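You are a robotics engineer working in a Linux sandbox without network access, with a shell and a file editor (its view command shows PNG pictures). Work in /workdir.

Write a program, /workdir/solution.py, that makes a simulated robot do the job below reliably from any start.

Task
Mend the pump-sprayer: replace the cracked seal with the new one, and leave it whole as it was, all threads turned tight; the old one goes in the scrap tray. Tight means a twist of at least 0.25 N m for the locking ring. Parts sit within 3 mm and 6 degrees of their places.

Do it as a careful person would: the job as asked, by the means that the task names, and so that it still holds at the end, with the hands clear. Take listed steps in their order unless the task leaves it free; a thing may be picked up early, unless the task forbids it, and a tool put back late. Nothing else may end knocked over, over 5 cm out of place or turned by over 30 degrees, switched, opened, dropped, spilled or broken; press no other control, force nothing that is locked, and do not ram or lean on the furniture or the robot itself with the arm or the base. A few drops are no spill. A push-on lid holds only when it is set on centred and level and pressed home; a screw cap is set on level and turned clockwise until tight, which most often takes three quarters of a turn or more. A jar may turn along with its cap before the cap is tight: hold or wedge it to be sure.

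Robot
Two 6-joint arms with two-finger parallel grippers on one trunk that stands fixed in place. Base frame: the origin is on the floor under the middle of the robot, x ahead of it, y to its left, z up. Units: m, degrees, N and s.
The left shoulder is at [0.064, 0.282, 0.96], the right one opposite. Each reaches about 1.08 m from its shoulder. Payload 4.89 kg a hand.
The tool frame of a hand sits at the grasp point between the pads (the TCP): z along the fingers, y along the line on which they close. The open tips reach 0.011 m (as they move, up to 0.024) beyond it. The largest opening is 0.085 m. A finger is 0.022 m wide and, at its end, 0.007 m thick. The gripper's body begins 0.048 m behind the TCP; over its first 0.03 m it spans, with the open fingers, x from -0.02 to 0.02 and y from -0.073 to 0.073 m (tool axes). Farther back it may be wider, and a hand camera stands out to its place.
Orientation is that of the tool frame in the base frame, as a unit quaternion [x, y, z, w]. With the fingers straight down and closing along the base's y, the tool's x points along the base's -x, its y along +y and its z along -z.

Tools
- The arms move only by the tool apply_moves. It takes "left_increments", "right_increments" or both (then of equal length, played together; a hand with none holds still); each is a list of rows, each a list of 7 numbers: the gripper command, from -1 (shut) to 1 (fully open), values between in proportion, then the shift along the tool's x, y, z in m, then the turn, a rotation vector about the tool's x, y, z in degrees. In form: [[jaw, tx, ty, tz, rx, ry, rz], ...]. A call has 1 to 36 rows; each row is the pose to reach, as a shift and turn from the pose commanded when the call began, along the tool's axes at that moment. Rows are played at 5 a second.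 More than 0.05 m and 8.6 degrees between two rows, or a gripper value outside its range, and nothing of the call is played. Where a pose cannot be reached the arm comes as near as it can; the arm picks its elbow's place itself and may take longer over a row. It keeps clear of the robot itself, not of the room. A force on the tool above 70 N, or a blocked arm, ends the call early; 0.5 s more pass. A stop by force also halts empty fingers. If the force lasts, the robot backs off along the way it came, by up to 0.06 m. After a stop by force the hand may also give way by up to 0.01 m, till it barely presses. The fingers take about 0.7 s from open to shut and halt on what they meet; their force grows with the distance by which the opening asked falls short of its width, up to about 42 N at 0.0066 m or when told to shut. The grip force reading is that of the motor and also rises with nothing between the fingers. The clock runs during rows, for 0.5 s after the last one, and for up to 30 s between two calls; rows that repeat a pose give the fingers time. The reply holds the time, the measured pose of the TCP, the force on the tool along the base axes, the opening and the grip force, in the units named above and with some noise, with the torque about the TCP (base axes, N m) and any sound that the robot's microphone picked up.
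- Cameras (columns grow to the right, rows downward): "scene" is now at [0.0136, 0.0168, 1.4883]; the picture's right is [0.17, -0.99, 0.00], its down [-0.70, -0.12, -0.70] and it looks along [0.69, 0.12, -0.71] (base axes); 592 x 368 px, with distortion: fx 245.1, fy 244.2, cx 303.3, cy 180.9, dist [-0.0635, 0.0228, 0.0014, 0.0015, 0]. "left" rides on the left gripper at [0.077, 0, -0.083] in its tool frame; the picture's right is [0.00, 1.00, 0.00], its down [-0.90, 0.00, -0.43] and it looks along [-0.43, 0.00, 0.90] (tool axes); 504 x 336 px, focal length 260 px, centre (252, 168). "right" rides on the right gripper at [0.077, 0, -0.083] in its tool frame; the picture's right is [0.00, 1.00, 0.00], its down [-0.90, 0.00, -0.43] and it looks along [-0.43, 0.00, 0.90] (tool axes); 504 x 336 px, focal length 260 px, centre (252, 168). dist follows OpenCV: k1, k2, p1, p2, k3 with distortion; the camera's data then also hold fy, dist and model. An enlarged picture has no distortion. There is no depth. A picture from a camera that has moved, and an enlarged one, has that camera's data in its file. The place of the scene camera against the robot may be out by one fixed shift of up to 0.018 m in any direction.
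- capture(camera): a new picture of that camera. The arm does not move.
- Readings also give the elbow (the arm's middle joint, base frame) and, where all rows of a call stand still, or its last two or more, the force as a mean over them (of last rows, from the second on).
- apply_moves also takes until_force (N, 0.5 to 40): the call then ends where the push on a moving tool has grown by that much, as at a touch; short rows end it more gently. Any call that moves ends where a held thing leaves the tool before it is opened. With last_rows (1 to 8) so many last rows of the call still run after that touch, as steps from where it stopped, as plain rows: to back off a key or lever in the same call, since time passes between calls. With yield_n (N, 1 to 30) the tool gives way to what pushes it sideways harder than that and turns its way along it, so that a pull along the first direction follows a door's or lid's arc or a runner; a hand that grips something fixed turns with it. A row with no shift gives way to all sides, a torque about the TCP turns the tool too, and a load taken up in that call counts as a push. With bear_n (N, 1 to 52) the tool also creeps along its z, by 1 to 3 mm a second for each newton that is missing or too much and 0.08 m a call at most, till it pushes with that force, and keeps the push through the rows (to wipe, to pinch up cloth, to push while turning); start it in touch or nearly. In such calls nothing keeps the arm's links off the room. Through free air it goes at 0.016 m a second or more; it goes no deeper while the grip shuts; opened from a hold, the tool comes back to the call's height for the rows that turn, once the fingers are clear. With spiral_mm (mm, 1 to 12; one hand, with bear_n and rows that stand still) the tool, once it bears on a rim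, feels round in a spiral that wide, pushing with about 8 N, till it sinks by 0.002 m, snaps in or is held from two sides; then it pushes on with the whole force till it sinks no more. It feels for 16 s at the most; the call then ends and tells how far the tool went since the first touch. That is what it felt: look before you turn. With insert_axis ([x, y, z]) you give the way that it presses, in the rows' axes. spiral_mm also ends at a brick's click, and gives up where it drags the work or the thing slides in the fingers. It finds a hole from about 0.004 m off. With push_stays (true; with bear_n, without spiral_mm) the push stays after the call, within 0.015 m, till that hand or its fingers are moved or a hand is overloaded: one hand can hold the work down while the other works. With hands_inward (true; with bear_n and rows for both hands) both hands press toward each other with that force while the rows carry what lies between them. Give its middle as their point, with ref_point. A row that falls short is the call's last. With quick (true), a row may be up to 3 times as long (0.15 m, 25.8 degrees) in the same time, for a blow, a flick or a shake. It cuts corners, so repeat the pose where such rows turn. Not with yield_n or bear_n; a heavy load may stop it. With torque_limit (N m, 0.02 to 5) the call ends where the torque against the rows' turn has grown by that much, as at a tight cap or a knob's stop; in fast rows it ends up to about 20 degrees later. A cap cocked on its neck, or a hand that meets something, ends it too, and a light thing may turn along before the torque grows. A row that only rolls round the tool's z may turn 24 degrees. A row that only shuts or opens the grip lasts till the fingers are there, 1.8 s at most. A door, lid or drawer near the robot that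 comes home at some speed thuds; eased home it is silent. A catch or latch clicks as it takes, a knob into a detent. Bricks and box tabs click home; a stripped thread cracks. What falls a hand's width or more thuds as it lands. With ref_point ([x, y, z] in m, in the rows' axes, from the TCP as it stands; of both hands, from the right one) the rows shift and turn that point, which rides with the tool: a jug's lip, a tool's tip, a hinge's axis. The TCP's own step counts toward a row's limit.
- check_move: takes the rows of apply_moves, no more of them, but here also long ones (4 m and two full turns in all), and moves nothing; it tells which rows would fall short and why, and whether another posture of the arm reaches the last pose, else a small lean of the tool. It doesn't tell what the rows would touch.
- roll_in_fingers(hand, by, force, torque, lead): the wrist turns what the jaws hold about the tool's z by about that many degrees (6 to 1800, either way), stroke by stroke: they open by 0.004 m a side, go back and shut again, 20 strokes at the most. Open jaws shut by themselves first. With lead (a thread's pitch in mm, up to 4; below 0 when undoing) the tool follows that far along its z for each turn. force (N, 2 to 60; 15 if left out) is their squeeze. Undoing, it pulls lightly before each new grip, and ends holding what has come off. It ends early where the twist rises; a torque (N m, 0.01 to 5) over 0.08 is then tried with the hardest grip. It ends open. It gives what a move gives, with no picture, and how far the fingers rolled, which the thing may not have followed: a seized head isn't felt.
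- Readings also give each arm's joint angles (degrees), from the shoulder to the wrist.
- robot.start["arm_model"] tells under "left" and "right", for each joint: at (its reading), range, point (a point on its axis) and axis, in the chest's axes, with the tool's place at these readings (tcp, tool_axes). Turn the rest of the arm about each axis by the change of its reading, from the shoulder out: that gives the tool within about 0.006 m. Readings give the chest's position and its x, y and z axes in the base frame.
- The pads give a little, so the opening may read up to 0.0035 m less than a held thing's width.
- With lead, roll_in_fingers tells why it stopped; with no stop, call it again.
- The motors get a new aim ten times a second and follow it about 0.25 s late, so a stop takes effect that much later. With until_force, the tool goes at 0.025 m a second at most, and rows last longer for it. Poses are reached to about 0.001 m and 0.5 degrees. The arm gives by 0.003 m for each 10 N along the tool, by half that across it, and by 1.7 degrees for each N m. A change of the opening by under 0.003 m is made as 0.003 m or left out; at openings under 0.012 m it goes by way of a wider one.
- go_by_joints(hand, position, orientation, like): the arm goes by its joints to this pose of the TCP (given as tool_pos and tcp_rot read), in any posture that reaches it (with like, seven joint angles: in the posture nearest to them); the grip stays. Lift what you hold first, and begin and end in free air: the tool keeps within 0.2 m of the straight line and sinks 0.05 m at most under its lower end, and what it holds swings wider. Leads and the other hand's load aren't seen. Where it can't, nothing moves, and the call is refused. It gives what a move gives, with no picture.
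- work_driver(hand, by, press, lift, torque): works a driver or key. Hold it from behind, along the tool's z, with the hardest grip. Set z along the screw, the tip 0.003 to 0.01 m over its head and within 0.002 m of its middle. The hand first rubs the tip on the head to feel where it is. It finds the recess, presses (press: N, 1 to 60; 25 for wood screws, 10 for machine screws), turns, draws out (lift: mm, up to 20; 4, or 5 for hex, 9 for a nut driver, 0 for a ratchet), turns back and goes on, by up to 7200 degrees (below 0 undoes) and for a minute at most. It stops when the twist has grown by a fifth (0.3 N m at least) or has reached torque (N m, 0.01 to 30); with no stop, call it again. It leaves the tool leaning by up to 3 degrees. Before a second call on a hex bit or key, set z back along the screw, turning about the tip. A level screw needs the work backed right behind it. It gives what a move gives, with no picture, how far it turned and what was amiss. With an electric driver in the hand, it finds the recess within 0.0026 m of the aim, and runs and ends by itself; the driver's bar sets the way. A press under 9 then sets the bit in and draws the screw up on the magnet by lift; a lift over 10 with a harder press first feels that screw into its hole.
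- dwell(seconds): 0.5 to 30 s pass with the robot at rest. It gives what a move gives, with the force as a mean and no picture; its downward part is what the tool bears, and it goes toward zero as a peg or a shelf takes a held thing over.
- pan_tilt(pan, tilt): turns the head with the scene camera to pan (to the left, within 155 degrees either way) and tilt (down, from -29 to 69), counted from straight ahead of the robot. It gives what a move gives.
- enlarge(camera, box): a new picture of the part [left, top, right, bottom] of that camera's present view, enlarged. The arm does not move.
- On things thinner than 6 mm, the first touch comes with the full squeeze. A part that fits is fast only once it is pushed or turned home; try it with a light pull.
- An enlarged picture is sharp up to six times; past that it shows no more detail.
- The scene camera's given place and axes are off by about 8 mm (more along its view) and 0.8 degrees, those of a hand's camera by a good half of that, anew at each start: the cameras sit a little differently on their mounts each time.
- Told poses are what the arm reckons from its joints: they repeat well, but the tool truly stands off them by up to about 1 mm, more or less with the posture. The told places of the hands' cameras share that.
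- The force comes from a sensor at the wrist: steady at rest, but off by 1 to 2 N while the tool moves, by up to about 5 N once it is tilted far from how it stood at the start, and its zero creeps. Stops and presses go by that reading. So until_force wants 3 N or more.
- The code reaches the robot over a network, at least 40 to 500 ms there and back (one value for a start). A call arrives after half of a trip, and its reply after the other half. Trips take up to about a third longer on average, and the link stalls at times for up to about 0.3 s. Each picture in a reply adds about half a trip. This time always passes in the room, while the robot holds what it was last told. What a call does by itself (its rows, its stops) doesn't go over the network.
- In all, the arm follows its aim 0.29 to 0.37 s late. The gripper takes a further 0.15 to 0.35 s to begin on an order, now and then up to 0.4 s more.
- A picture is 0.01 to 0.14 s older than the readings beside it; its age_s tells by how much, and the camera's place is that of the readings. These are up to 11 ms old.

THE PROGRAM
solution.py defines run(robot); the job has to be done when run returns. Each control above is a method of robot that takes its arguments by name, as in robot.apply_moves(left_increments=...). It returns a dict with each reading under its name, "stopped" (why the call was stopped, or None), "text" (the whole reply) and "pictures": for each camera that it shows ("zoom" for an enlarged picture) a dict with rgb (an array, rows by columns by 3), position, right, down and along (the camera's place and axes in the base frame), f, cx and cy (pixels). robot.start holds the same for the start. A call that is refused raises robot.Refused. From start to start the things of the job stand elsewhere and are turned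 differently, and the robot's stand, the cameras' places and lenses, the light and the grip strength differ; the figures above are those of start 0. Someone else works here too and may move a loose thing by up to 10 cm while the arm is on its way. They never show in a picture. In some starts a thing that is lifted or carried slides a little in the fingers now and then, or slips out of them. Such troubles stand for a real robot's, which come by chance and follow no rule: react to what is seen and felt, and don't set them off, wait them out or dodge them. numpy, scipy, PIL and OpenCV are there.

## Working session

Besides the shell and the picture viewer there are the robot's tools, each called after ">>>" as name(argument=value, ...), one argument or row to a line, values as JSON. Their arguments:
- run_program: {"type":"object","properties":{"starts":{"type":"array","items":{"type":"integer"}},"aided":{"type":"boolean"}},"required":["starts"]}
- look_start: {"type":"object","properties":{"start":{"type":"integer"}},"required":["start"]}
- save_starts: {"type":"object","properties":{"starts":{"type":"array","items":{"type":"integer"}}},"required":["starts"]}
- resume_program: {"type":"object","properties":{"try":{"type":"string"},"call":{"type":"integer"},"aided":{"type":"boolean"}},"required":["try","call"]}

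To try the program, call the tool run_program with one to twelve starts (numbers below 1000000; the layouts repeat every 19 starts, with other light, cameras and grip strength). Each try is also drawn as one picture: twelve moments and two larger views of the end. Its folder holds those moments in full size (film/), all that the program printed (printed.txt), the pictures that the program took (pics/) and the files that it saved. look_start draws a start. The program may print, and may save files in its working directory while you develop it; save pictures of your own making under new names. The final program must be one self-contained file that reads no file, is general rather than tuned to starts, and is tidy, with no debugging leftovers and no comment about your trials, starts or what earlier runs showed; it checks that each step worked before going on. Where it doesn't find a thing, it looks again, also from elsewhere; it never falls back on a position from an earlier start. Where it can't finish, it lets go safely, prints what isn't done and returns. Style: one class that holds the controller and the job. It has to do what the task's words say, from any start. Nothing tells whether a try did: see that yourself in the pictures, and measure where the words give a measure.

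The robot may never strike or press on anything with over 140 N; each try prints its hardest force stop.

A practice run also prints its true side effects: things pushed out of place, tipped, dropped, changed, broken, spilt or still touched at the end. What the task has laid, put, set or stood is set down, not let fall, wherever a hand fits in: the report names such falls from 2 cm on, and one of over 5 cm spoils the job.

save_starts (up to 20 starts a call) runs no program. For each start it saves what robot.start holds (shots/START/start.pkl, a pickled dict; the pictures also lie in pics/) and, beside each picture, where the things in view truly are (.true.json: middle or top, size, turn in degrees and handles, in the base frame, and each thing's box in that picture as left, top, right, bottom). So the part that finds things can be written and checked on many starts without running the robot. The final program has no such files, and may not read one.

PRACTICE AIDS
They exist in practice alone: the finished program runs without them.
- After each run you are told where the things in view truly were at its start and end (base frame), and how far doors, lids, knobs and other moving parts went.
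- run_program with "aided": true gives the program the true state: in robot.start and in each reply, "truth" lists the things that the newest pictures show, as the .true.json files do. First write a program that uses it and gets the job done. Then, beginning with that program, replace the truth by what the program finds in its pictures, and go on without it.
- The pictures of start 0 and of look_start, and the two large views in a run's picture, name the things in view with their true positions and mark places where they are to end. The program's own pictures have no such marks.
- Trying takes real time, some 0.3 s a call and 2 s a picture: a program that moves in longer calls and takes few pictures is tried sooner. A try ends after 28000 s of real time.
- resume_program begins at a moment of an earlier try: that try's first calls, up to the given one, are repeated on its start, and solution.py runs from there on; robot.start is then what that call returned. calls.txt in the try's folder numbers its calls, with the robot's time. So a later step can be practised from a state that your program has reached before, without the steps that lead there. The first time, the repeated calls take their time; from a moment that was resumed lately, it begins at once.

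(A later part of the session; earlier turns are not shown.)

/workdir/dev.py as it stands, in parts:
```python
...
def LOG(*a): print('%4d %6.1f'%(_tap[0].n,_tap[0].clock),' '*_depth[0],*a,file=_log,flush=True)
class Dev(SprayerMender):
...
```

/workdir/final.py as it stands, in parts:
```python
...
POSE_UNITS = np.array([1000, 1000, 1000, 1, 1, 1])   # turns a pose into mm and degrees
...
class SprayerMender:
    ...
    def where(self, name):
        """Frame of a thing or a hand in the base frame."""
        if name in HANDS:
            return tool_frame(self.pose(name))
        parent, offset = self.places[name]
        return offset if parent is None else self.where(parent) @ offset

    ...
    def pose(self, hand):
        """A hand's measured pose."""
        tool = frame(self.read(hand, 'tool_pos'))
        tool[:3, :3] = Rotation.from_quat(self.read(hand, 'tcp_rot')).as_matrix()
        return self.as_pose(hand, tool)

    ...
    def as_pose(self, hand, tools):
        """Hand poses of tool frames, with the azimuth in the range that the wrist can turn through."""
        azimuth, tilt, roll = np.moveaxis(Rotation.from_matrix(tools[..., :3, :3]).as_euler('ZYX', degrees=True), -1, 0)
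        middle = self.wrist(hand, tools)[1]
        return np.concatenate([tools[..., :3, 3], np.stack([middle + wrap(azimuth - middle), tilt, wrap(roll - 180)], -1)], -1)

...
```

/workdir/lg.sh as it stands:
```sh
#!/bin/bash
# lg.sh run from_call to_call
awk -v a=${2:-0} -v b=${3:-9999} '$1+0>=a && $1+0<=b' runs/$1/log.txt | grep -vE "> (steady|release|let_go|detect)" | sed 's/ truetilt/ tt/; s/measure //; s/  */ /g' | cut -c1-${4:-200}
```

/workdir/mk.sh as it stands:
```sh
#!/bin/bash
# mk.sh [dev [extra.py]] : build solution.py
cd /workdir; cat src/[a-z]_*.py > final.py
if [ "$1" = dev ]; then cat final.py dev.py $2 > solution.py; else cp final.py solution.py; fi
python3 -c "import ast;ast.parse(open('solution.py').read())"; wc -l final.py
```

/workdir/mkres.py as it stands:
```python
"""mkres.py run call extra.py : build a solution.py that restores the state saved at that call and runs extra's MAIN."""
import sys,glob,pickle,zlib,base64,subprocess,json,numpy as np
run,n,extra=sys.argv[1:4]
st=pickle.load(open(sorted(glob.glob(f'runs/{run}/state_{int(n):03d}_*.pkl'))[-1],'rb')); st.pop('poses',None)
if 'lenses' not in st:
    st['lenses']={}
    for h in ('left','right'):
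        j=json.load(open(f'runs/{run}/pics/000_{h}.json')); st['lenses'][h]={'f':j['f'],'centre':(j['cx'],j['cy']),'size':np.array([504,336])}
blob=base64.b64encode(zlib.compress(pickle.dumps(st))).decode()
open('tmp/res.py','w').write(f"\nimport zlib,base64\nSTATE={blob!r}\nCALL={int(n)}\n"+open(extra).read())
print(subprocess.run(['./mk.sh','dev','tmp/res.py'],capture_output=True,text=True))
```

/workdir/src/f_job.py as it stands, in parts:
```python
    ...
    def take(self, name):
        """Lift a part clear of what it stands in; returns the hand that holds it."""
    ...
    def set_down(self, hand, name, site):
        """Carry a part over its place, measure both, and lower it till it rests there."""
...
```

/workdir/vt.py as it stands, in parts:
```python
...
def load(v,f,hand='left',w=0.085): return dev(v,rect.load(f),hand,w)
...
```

```bash
cd /workdir && ./lg.sh 048_start224 311 490 170 | grep -v "screw \|travel\|tank on" | head -120
```

```text
 311 833.8 !! apply_moves ['the right tool went since the first touch: [-0.0003, 0.003, -0.0134]', 'stopped in row 3 (right hand): it sank and bears again, or is held fro
 313 836.6 guarded right stop short [ 0.2 0.2 15.1] z 1078.4 F [0.3 0.1 0.1]
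 314 838.8 grip right 0.076 -> 0.0769 N 0.1 F [ 0. -1. -0.4]
 315 840.6 > screw_on
 315 840.6 > make_room
 317 851.2 guarded right free short [-0.2 -0.6 -0.5] z 1028.1 F [ 0.6 -0.4 0.5]
 320 857.4 guarded right free short [-0.3 -0.1 0.1] z 988.3 F [-0.2 -0.5 0.4]
 321 860.0 grip right 0.0 -> 0.0177 N 22.4 F [-0.4 -0.7 0.5]
 321 860.0 > grasp left ring
 323 872.6 guarded left free short [-0. -0.3 -0. ] z 1123.5 F [ 0.3 -0.4 0.8]
 324 872.6 ring on tank: ok e0.77 c0.89 at [ 654.9 69.8 1055. ] lean 0.6 moved [-0.9 -3.2 0.1] err [-1.1 1. 1. ] tt 0 rel [ 0.4 -1.1 144.4] 
 326 877.8 guarded left free short [0. 0.1 0.3] z 1079.3 F [ 0.4 -0.6 0.8]
 327 877.8 ring on tank: ok e0.87 c0.94 at [ 654.9 69.8 1055.4] lean 0.7 moved [ 0.1 -0.1 0.3] err [-1.1 1. 1.4] tt 0 rel [ 0.4 -0.9 144.6] 
 329 882.0 grip left 0.0 -> 0.0561 N 22.7 F [0.2 0. 3.7]
 333 905.3 grip left 0.076 -> 0.076 N 0.0 F [ 0.8 -0.3 0.2]
 334 907.2 > grasp left ring
 337 916.3 ring on tank: ok e0.82 c0.84 at [ 655.4 69.6 1053.8] lean 0.3 moved [1.4 1.9 0.2] err [-0.7 -0.4 2.8] tt 0 rel [ -1. 0.2 142.4] 
 339 921.8 guarded left free short [0.3 0.1 0.1] z 1077.9 F [-0.1 -0.3 0.8]
 340 921.8 ring on tank: ok e0.94 c0.95 at [ 655.1 70.1 1053. ] lean 0.6 moved [-0.3 0.5 -0.2] err [-0.8 0. 2. ] tt 0 rel [ -1.3 -0.3 142.2] 
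 342 926.2 grip left 0.0 -> 0.0567 N 22.9 F [-0.1 -0.5 0.8]
 346 949.6 grip left 0.076 -> 0.076 N 0.0 F [ 0.6 -0.1 0.3]
 347 951.4 > grasp left ring
 350 960.8 ring on tank: ok e0.83 c0.88 at [ 655.8 70.1 1050.3] lean 0.7 moved [ 0.5 -0.4 1. ] err [-0.3 0.2 2.3] tt 0 rel [ -0.3 1. 140.3] 
 352 966.0 guarded left free short [ 0.1 0.1 -0.2] z 1074.1 F [ 0.1 -0.4 0.9]
 353 966.0 ring on tank: ok e0.92 c0.94 at [ 655.8 69.8 1050.4] lean 0.9 moved [-0.9 -0.1 -0.4] err [-0.3 -0.1 2.4] tt 0 rel [ 0.1 0.2 139.9] 
 355 970.2 grip left 0.0 -> 0.0567 N 22.4 F [ 0.6 -0.9 0.6]
 372 1010.1 grip left 0.076 -> 0.0763 N 0.1 F [0.5 0. 1.2]
 374 1014.2 grip right 0.06 -> 0.0605 N 0.1 F [ 0. 0.2 -0.4]
 377 1021.7 ring on tank: FAIL e0.00 c-1.00 at [ 656.5 69. 1048.7] lean 0.4 moved [0. 0. 0.] err [-0.6 -1. 2.7] tt 0 rel [ -0.2 0.6 138.1] 
 377 1021.7 > review
 390 1048.9 block on None: ok e0.88 c0.93 at [568.4 186.2 911.4] lean 0.0 moved [ 0. -0.1 0.3] err [0.4 0.2 1.4] tt 0 
 390 1048.9 tray on None: ok e0.88 c0.81 at [447.2 44.1 911.4] lean 0.0 moved [-0.2 -0. 0. ] err [ 4.2 -2.9 1.9] tt 0 
 390 1048.9 > make_room
 390 1048.9 > make_room
 392 1070.1 guarded right free short [ 0.8 0.2 -0. ] z 1028.5 F [0.1 0.3 0.6]
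 395 1076.3 guarded right free short [ 0.2 -0.4 -0.4] z 986.3 F [-0.6 0. 0.4]
 396 1078.7 grip right 0.0 -> 0.0177 N 22.6 F [-0.7 -0.2 0.3]
 396 1078.7 > take ring
 396 1078.7 > unscrew
 396 1078.7 > grasp left ring
 398 1092.7 guarded left free short [0.5 0.4 0.8] z 1116.5 F [ 0.3 -0.4 0.4]
 399 1092.7 ring on tank: ok e0.80 c0.85 at [ 657.1 70.4 1048.7] lean 0.8 moved [-0.1 0.3 -1.1] err [-0.1 0.4 2.7] tt 0 rel [ -0.5 0.4 137. ] 
 401 1098.0 guarded left free short [ 0. -0.1 -0.1] z 1072.6 F [0.4 0.2 1.1]
 402 1098.0 ring on tank: ok e0.80 c0.89 at [ 656.4 70. 1048.8] lean 0.4 moved [-0.7 -0.2 0.6] err [-0.5 -0. 2.8] tt 0 rel [ -0. -0.2 137.6] 
 404 1102.4 grip left 0.0 -> 0.0567 N 22.8 F [1. 0.2 0.8]
 407 1117.8 grip left 0.076 -> 0.0763 N 0.0 F [ 0.5 -0.2 0.7]
 408 1119.7 > grasp left ring
 411 1129.3 ring on tank: ok e0.84 c0.85 at [ 657.9 69.6 1051.5] lean 1.0 moved [-1.7 3.2 -2.6] err [0.6 0.6 2.5] tt 0 rel [ -0.4 0.3 139.6] 
 413 1134.7 guarded left free short [ 0.1 -0.2 -0.4] z 1075.1 F [ 0.4 -0.1 1.1]
 414 1134.7 ring on tank: ok e0.92 c0.92 at [ 657.2 69.7 1051.2] lean 1.0 moved [-0.3 0. -0.1] err [0. 0.5 2.2] tt 0 rel [ -0.3 -0. 139.5] 
 416 1139.0 grip left 0.0 -> 0.0552 N 22.2 F [ 3.3 -2.5 0.9]
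 419 1153.1 grip left 0.076 -> 0.0763 N 0.1 F [ 0.7 -0.8 0.6]
 420 1154.9 > grasp left ring
 423 1164.8 ring on tank: ok e0.84 c0.91 at [ 656.7 69.7 1053.7] lean 0.6 moved [-1.1 0.9 -1. ] err [-0.4 0.5 1.7] tt 0 rel [ -0.1 -0.9 141.6] 
 425 1170.2 guarded left free short [-0.5 -0.1 0.3] z 1078.0 F [ 1. -0.4 1.2]
 426 1170.2 ring on tank: ok e0.97 c0.94 at [ 656.7 69.4 1053.8] lean 0.3 moved [ 0.4 -0.3 0.7] err [-0.3 0.4 1.8] tt 0 rel [ 0. -0.4 142.3] 
 428 1174.5 grip left 0.0 -> 0.0567 N 22.3 F [ 1.1 -2.6 2.9]
 430 1186.6 lift [0.0, 0.0, 47.42]
 431 1190.3 guarded left free short [-0.4 0.3 0.1] z 1127.4 F [0.2 0.1 0.6]
 432 1190.3 ring on left: ok e0.92 c0.98 at [ 656.1 70.9 1102.6] lean 0.0 moved [-1.1 0.7 -0.7] err [-0.9 0.9 1.6] tt 0 rel [-1. -0.3 24.8] w 56.7 N 23.1
 432 1190.3 > set_down left ring tank
 435 1192.1 ring on left: ok e0.94 c1.00 at [ 646. 91.6 1103.4] lean 0.1 moved [ 0. 0. -0.] err [-1. 0.7 1.4] tt 1 rel [-1. -0.3 24.8] w 56.7 N 23.2
 437 1197.8 guarded left stop short [ 0.1 0.1 22.9] z 1087.3 F [ 0.3 -0.1 0.1]
 438 1201.7 !! apply_moves ['the left tool went since the first touch: [-0.0003, 0.0014, -0.0073]', 'stopped in row 3 (left hand): it sank and bears again, or is held fro
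 440 1204.4 guarded left stop short [ 0.4 -0.1 15.5] z 1079.9 F [ 0.1 -0.1 1.4]
 441 1206.9 grip left 0.076 -> 0.076 N 0.1 F [-0.1 -0.1 0.5]
 442 1208.7 > screw_on
 442 1208.7 > grasp left ring
 444 1210.2 ring on tank: ok e0.83 c0.82 at [ 657.3 68.6 1056.5] lean 0.6 moved [ 0.1 -0.2 0.8] err [ 0.1 -0.4 2.5] tt 0 rel [ -1.2 0.3 145.4] 
 446 1215.6 guarded left free short [-0.2 -0.7 -0.1] z 1080.4 F [0.5 0.1 1. ]
 447 1215.6 ring on tank: ok e0.93 c0.98 at [ 656.7 69. 1055.8] lean 0.5 moved [-0.5 -1.3 1.1] err [-0.3 0.2 1.8] tt 0 rel [ 0.2 0.3 146.5] 
 449 1220.0 grip left 0.0 -> 0.0567 N 22.0 F [ 0.7 -0.6 0.7]
 453 1243.4 grip left 0.076 -> 0.076 N 0.0 F [ 0.6 -0.6 0.7]
 454 1245.2 > grasp left ring
 456 1253.4 ring on tank: ok e0.81 c0.87 at [ 656.4 69.4 1053.6] lean 0.4 moved [ 0.4 0. -0.1] err [-0.7 0.4 2.6] tt 0 rel [ 0.1 -0.1 143.8] 
 458 1258.6 guarded left free short [ 0.2 -0.4 0.3] z 1077.9 F [ 0.7 -0.1 1.3]
 459 1258.6 ring on tank: ok e0.91 c0.97 at [ 655.5 70. 1052.7] lean 0.5 moved [-0.3 0.4 -0.6] err [-1.5 1.1 1.7] tt 0 rel [ -0.2 -0.5 143.2] 
 461 1262.9 grip left 0.0 -> 0.0552 N 22.6 F [1.2 0.2 0.8]
 465 1286.0 grip left 0.076 -> 0.0763 N 0.1 F [ 0.1 -0.2 0.6]
 466 1287.9 > grasp left ring
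 469 1297.4 ring on tank: ok e0.83 c0.82 at [ 655.4 69.7 1050.6] lean 0.9 moved [1.5 0.8 0.7] err [-0.7 -0.1 2.6] tt 0 rel [ 0.1 0.1 140.8] 
 471 1302.8 guarded left free short [-0.2 0.5 0.5] z 1075.1 F [0.7 0. 0.9]
 472 1302.8 ring on tank: ok e0.93 c0.95 at [ 654.3 70.2 1049.6] lean 0.6 moved [-0.8 0.6 -1. ] err [-1.5 0.1 1.6] tt 0 rel [ -0.1 -0.9 139.8] 
 474 1307.1 grip left 0.0 -> 0.0552 N 21.9 F [0.5 0.2 0.5]
 483 1334.8 grip left 0.076 -> 0.0763 N 0.0 F [0.1 0.1 0. ]
 485 1338.9 grip right 0.06 -> 0.0601 N 0.0 F [-0.1 0.6 0.6]
 488 1346.4 ring on tank: ok e0.88 c0.79 at [ 654.8 70.9 1048.5] lean 0.5 moved [ 0.2 1.3 -0.6] err [-0.2 0.7 2.5] tt 0 rel [ -0.3 -0. 136.7] 
 488 1346.4 > transfer plunger tank
 488 1346.4 > take plunger
 488 1346.4 > grasp left plunger
 490 1355.6 guarded left free short [-0. -0.1 0.7] z 1058.6 F [ 0.1 -0.2 0.7]
```

```bash
cd /workdir && cat > tmp/e1.py <<'EOF'
_send=Dev.send
def send(s,hand,shifts,**k):
    p0=s.pose(hand); T=s.where(hand)
    r=_send(s,hand,shifts,**k)
    if s.robot.n>=157:
        LOG('SEND',hand,len(shifts),'from',p0*POSE_UNITS,'now',s.pose(hand)*POSE_UNITS,s.readings['text'][:900])
        LOG('rows',(s.as_pose(hand,T@shifts)*POSE_UNITS)[::3])
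    return r
Dev.send=send
def MAIN(d):
    h=d.take('barrel'); d.set_down(h,'barrel','block')
EOF
python3 mkres.py 048_start239 141 tmp/e1.py
```

```text
CompletedProcess(args=['./mk.sh', 'dev', 'tmp/res.py'], returncode=0, stdout='1525 final.py\n', stderr='')
```

>>> resume_program(
  try="048_start239",
  call=141,
  aided=true,
)

```text
start 239: the program ran to its end; ended at 458 s after 18 calls; force stops 1, the hardest at 70 N; side effects: ps barrel is still touched; ps tank is still touched; picture: runs/049_start239/film.png
truly, at the start (base frame, m): pump sprayer tank middle [0.514, 0.126, 0.985], turned -48.0 degrees; new seal middle [0.501, 0.038, 0.917], turned 121.0 degrees; pump barrel middle [0.512, 0.128, 1.036], turned -48.0 degrees; pump plunger middle [0.512, 0.128, 1.069], turned -48.0 degrees; locking ring middle [0.512, 0.128, 1.061], turned -48.0 degrees; scrap top [0.332, 0.101, 0.914], turned -26.0 degrees; scrap tray middle [0.332, 0.101, 0.922], turned -26.0 degrees; parts block middle [0.426, 0.257, 0.935], turned -45.0 degrees
truly, at the end (base frame, m): pump sprayer tank middle [0.58, 0.151, 0.985], turned -83.0 degrees; new seal middle [0.501, 0.038, 0.917], turned 121.0 degrees; pump barrel middle [0.514, 0.566, 1.186], turned -44.0 degrees; pump plunger middle [0.408, 0.237, 0.964], turned -34.0 degrees; locking ring middle [0.73, 0.006, 0.925], turned 105.0 degrees; cracked seal middle [0.579, 0.155, 1.061], turned -83.0 degrees; scrap top [0.332, 0.101, 0.914], turned -26.0 degrees; leaflet middle [0.725, 0.263, 1.043], turned -36.0 degrees; parts block middle [0.426, 0.257, 0.935], turned -45.0 degrees; scrap tray middle [0.332, 0.101, 0.922], turned -26.0 degrees
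truly, parts that move: sink unit cupboard door turns from 0 (shut) to 94 (open) degrees: 0 at the start, 0 to 0 on the way, 0 at the end
1,1)); return super().travel(hand,goal)
                                                           ~~~~~~~~~~~~~~^^^^^^^^^^^
  File "solution.py", line 820, in travel
    self.move(hand, *way)
    ~~~~~~~~~^^^^^^^^^^^^
  File "solution.py", line 1570, in move
    r=super().move(hand,*c,**k)
  File "solution.py", line 775, in move
    raise RuntimeError(f'the {hand} hand was stopped: {stopped}')
RuntimeError: the left hand was stopped: stopped in row 17 (left hand): the force on the tool passed its limit at 70 N (the readings are from after the stop); the commanded pose is now the measured one
```

```bash
cd /workdir && grep -n "SEND" -B2 -A40 runs/049_start239/log.txt | cut -c1-260 | head -70; python3 -c "
import pickle
s=pickle.load(open('shots/0/start.pkl','rb'))
import json
for j in s['arm_model']['left']['joints'] if isinstance(s['arm_model']['left'],dict) and 'joints' in s['arm_model']['left'] else [s['arm_model']['left']]: print(j)
"
```

```text
26- 158  447.7   travel left [ 425.7  264.5 1084.6   29.9    0.5    0.1]
27- 159  458.2      !! apply_moves ['stops so far: 1, the hardest at 70 N', 'stopped in row 17 (left hand): the force on the tool passed its limit at 70 N (the readings are from after the stop); the commanded pose is now the measured one']
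28: 159  458.2   SEND left 17 from [ 581.8  155.5 1193.8    8.1    0.2    0.1] now [ 514.1  562.  1247.3   46.7   -4.3    2. ] clock: 458.2
29-left_tool_pos: [0.5141, 0.562, 1.2473]
30-left_tcp_rot: [0.917, 0.397, 0.027, -0.031]
31-left_contact_force: [-27.7, -18.1, 11.5]
32-left_mean force: [-19.36, -59.22, -13.63]
33-left_ft_torque: [2.77, -4.37, 0.29]
34-left_gripper_width: 0.0268
35-left_finger_force: 41.6
36-left_joint angles: [-32.1, -4.5, 0.0, 80.0, 78.9, 93.1, -165.3]
37-left_elbow: [0.0361, 0.397, 1.3842]
38-right_tool_pos: [0.5922, 0.0509, 0.9886]
39-right_tcp_rot: [0.67, -0.582, -0.347, -0.303]
40-right_contact_force: [-2.3, -4.1, 1.8]
41-right_mean force: [0.44, -0.18, -3.07]
42-right_ft_torque: [0.27, 0.38, 0.23]
43-right_gripper_width: 0.0177
44-right_finger_force: 42.2
45-right_joint angles: [13.8, 26.6, 0.0, 98.7, 133.6, 35.6, -80.0]
46-right_elbow: [0.243, -0.3678, 1.34]
47-left joints allow a turn about the tool's z of: [10.0, -340.0]
48-chest position: [-0.0001, -0.0001, 0.96]
49-chest axes: [[1.0, 0.0, 0.0004], [0.0, 1.0, 0.0004], [-0.0004, -0.0004, 1.0]
50- 159  458.2   rows [[ 581.8  155.5 1210.9    8.1    0.2    0.1]
51- [ 576.3  191.7 1214.    11.8    0.2    0.1]
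52- [ 559.7  300.2 1223.5   22.6    0.3    0.1]
53- [ 543.1  408.7 1233.    33.5    0.3    0.1]
54- [ 526.6  517.2 1242.5   44.3    0.3    0.1]
55- [ 515.5  589.5 1248.8   51.5    0.4    0.1]]
56- 159  458.2   RAISE set_down RuntimeError('the left hand was stopped: stopped in row 17 (left hand): the force on the tool passed its limit at 70 N (the readings are from after the stop); the commanded pose is now the measured one')
57- 159  458.2  Traceback (most recent call last):
58-  File "solution.py", line 1607, in run
59-    try: MAIN(d)
60-         ~~~~^^^
61-  File "solution.py", line 1625, in MAIN
62-    h=d.take('barrel'); d.set_down(h,'barrel','block')
63-                        ~~~~~~~~~~^^^^^^^^^^^^^^^^^^^^
64-  File "solution.py", line 1589, in g
65-    r=f(s,*a,**k)
66-  File "solution.py", line 1198, in set_down
67-    self.travel(hand, peek if site and self.route(hand, peek) else planned + rise)
68-    ~~~~~~~~~~~^^^^^^^^^^^^^^^^^^^^^^^^^^^^^^^^^^^^^^^^^^^^^^^^^^^^^^^^^^^^^^^^^^^
{'at': [-1.79, -8.26, 0.0, 79.73, 71.41, 90.0, -1.77], 'range': [[-170.0, 170.0], [-95.0, 112.0], [0.0, 0.0], [2.0, 164.0], [-66.0, 273.0], [-170.0, 170.0], [-175.0, 175.0]], 'point': [[0.06, 0.42, 0.0], [0.0643, 0.2821, 0.0], [0.0643, 0.2821, 0.0], [-0.0008, 0.4111, 0.4206], [0.3707, 0.4227, 0.5451], [0.3747, 0.2958, 0.5451], [0.4745, 0.2989, 0.445]], 'axis': [[0.0, 0.0, -1.0], [-0.0313, 0.9995, 0.0], [0.0, 0.0, 0.0], [-0.0313, 0.9995, 0.0], [0.0313, -0.9995, 0.0], [0.9995, 0.0313, -0.0011], [0.0011, 0.0, 1.0]], 'slides': [False, False, False, False, False, False, False], 'tcp': [0.4744, 0.2989, 0.303], 'tool_axes': [[-1.0, -0.0003, 0.0011], [-0.0003, 1.0, 0.0], [-0.0011, 0.0, -1.0]]}
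```

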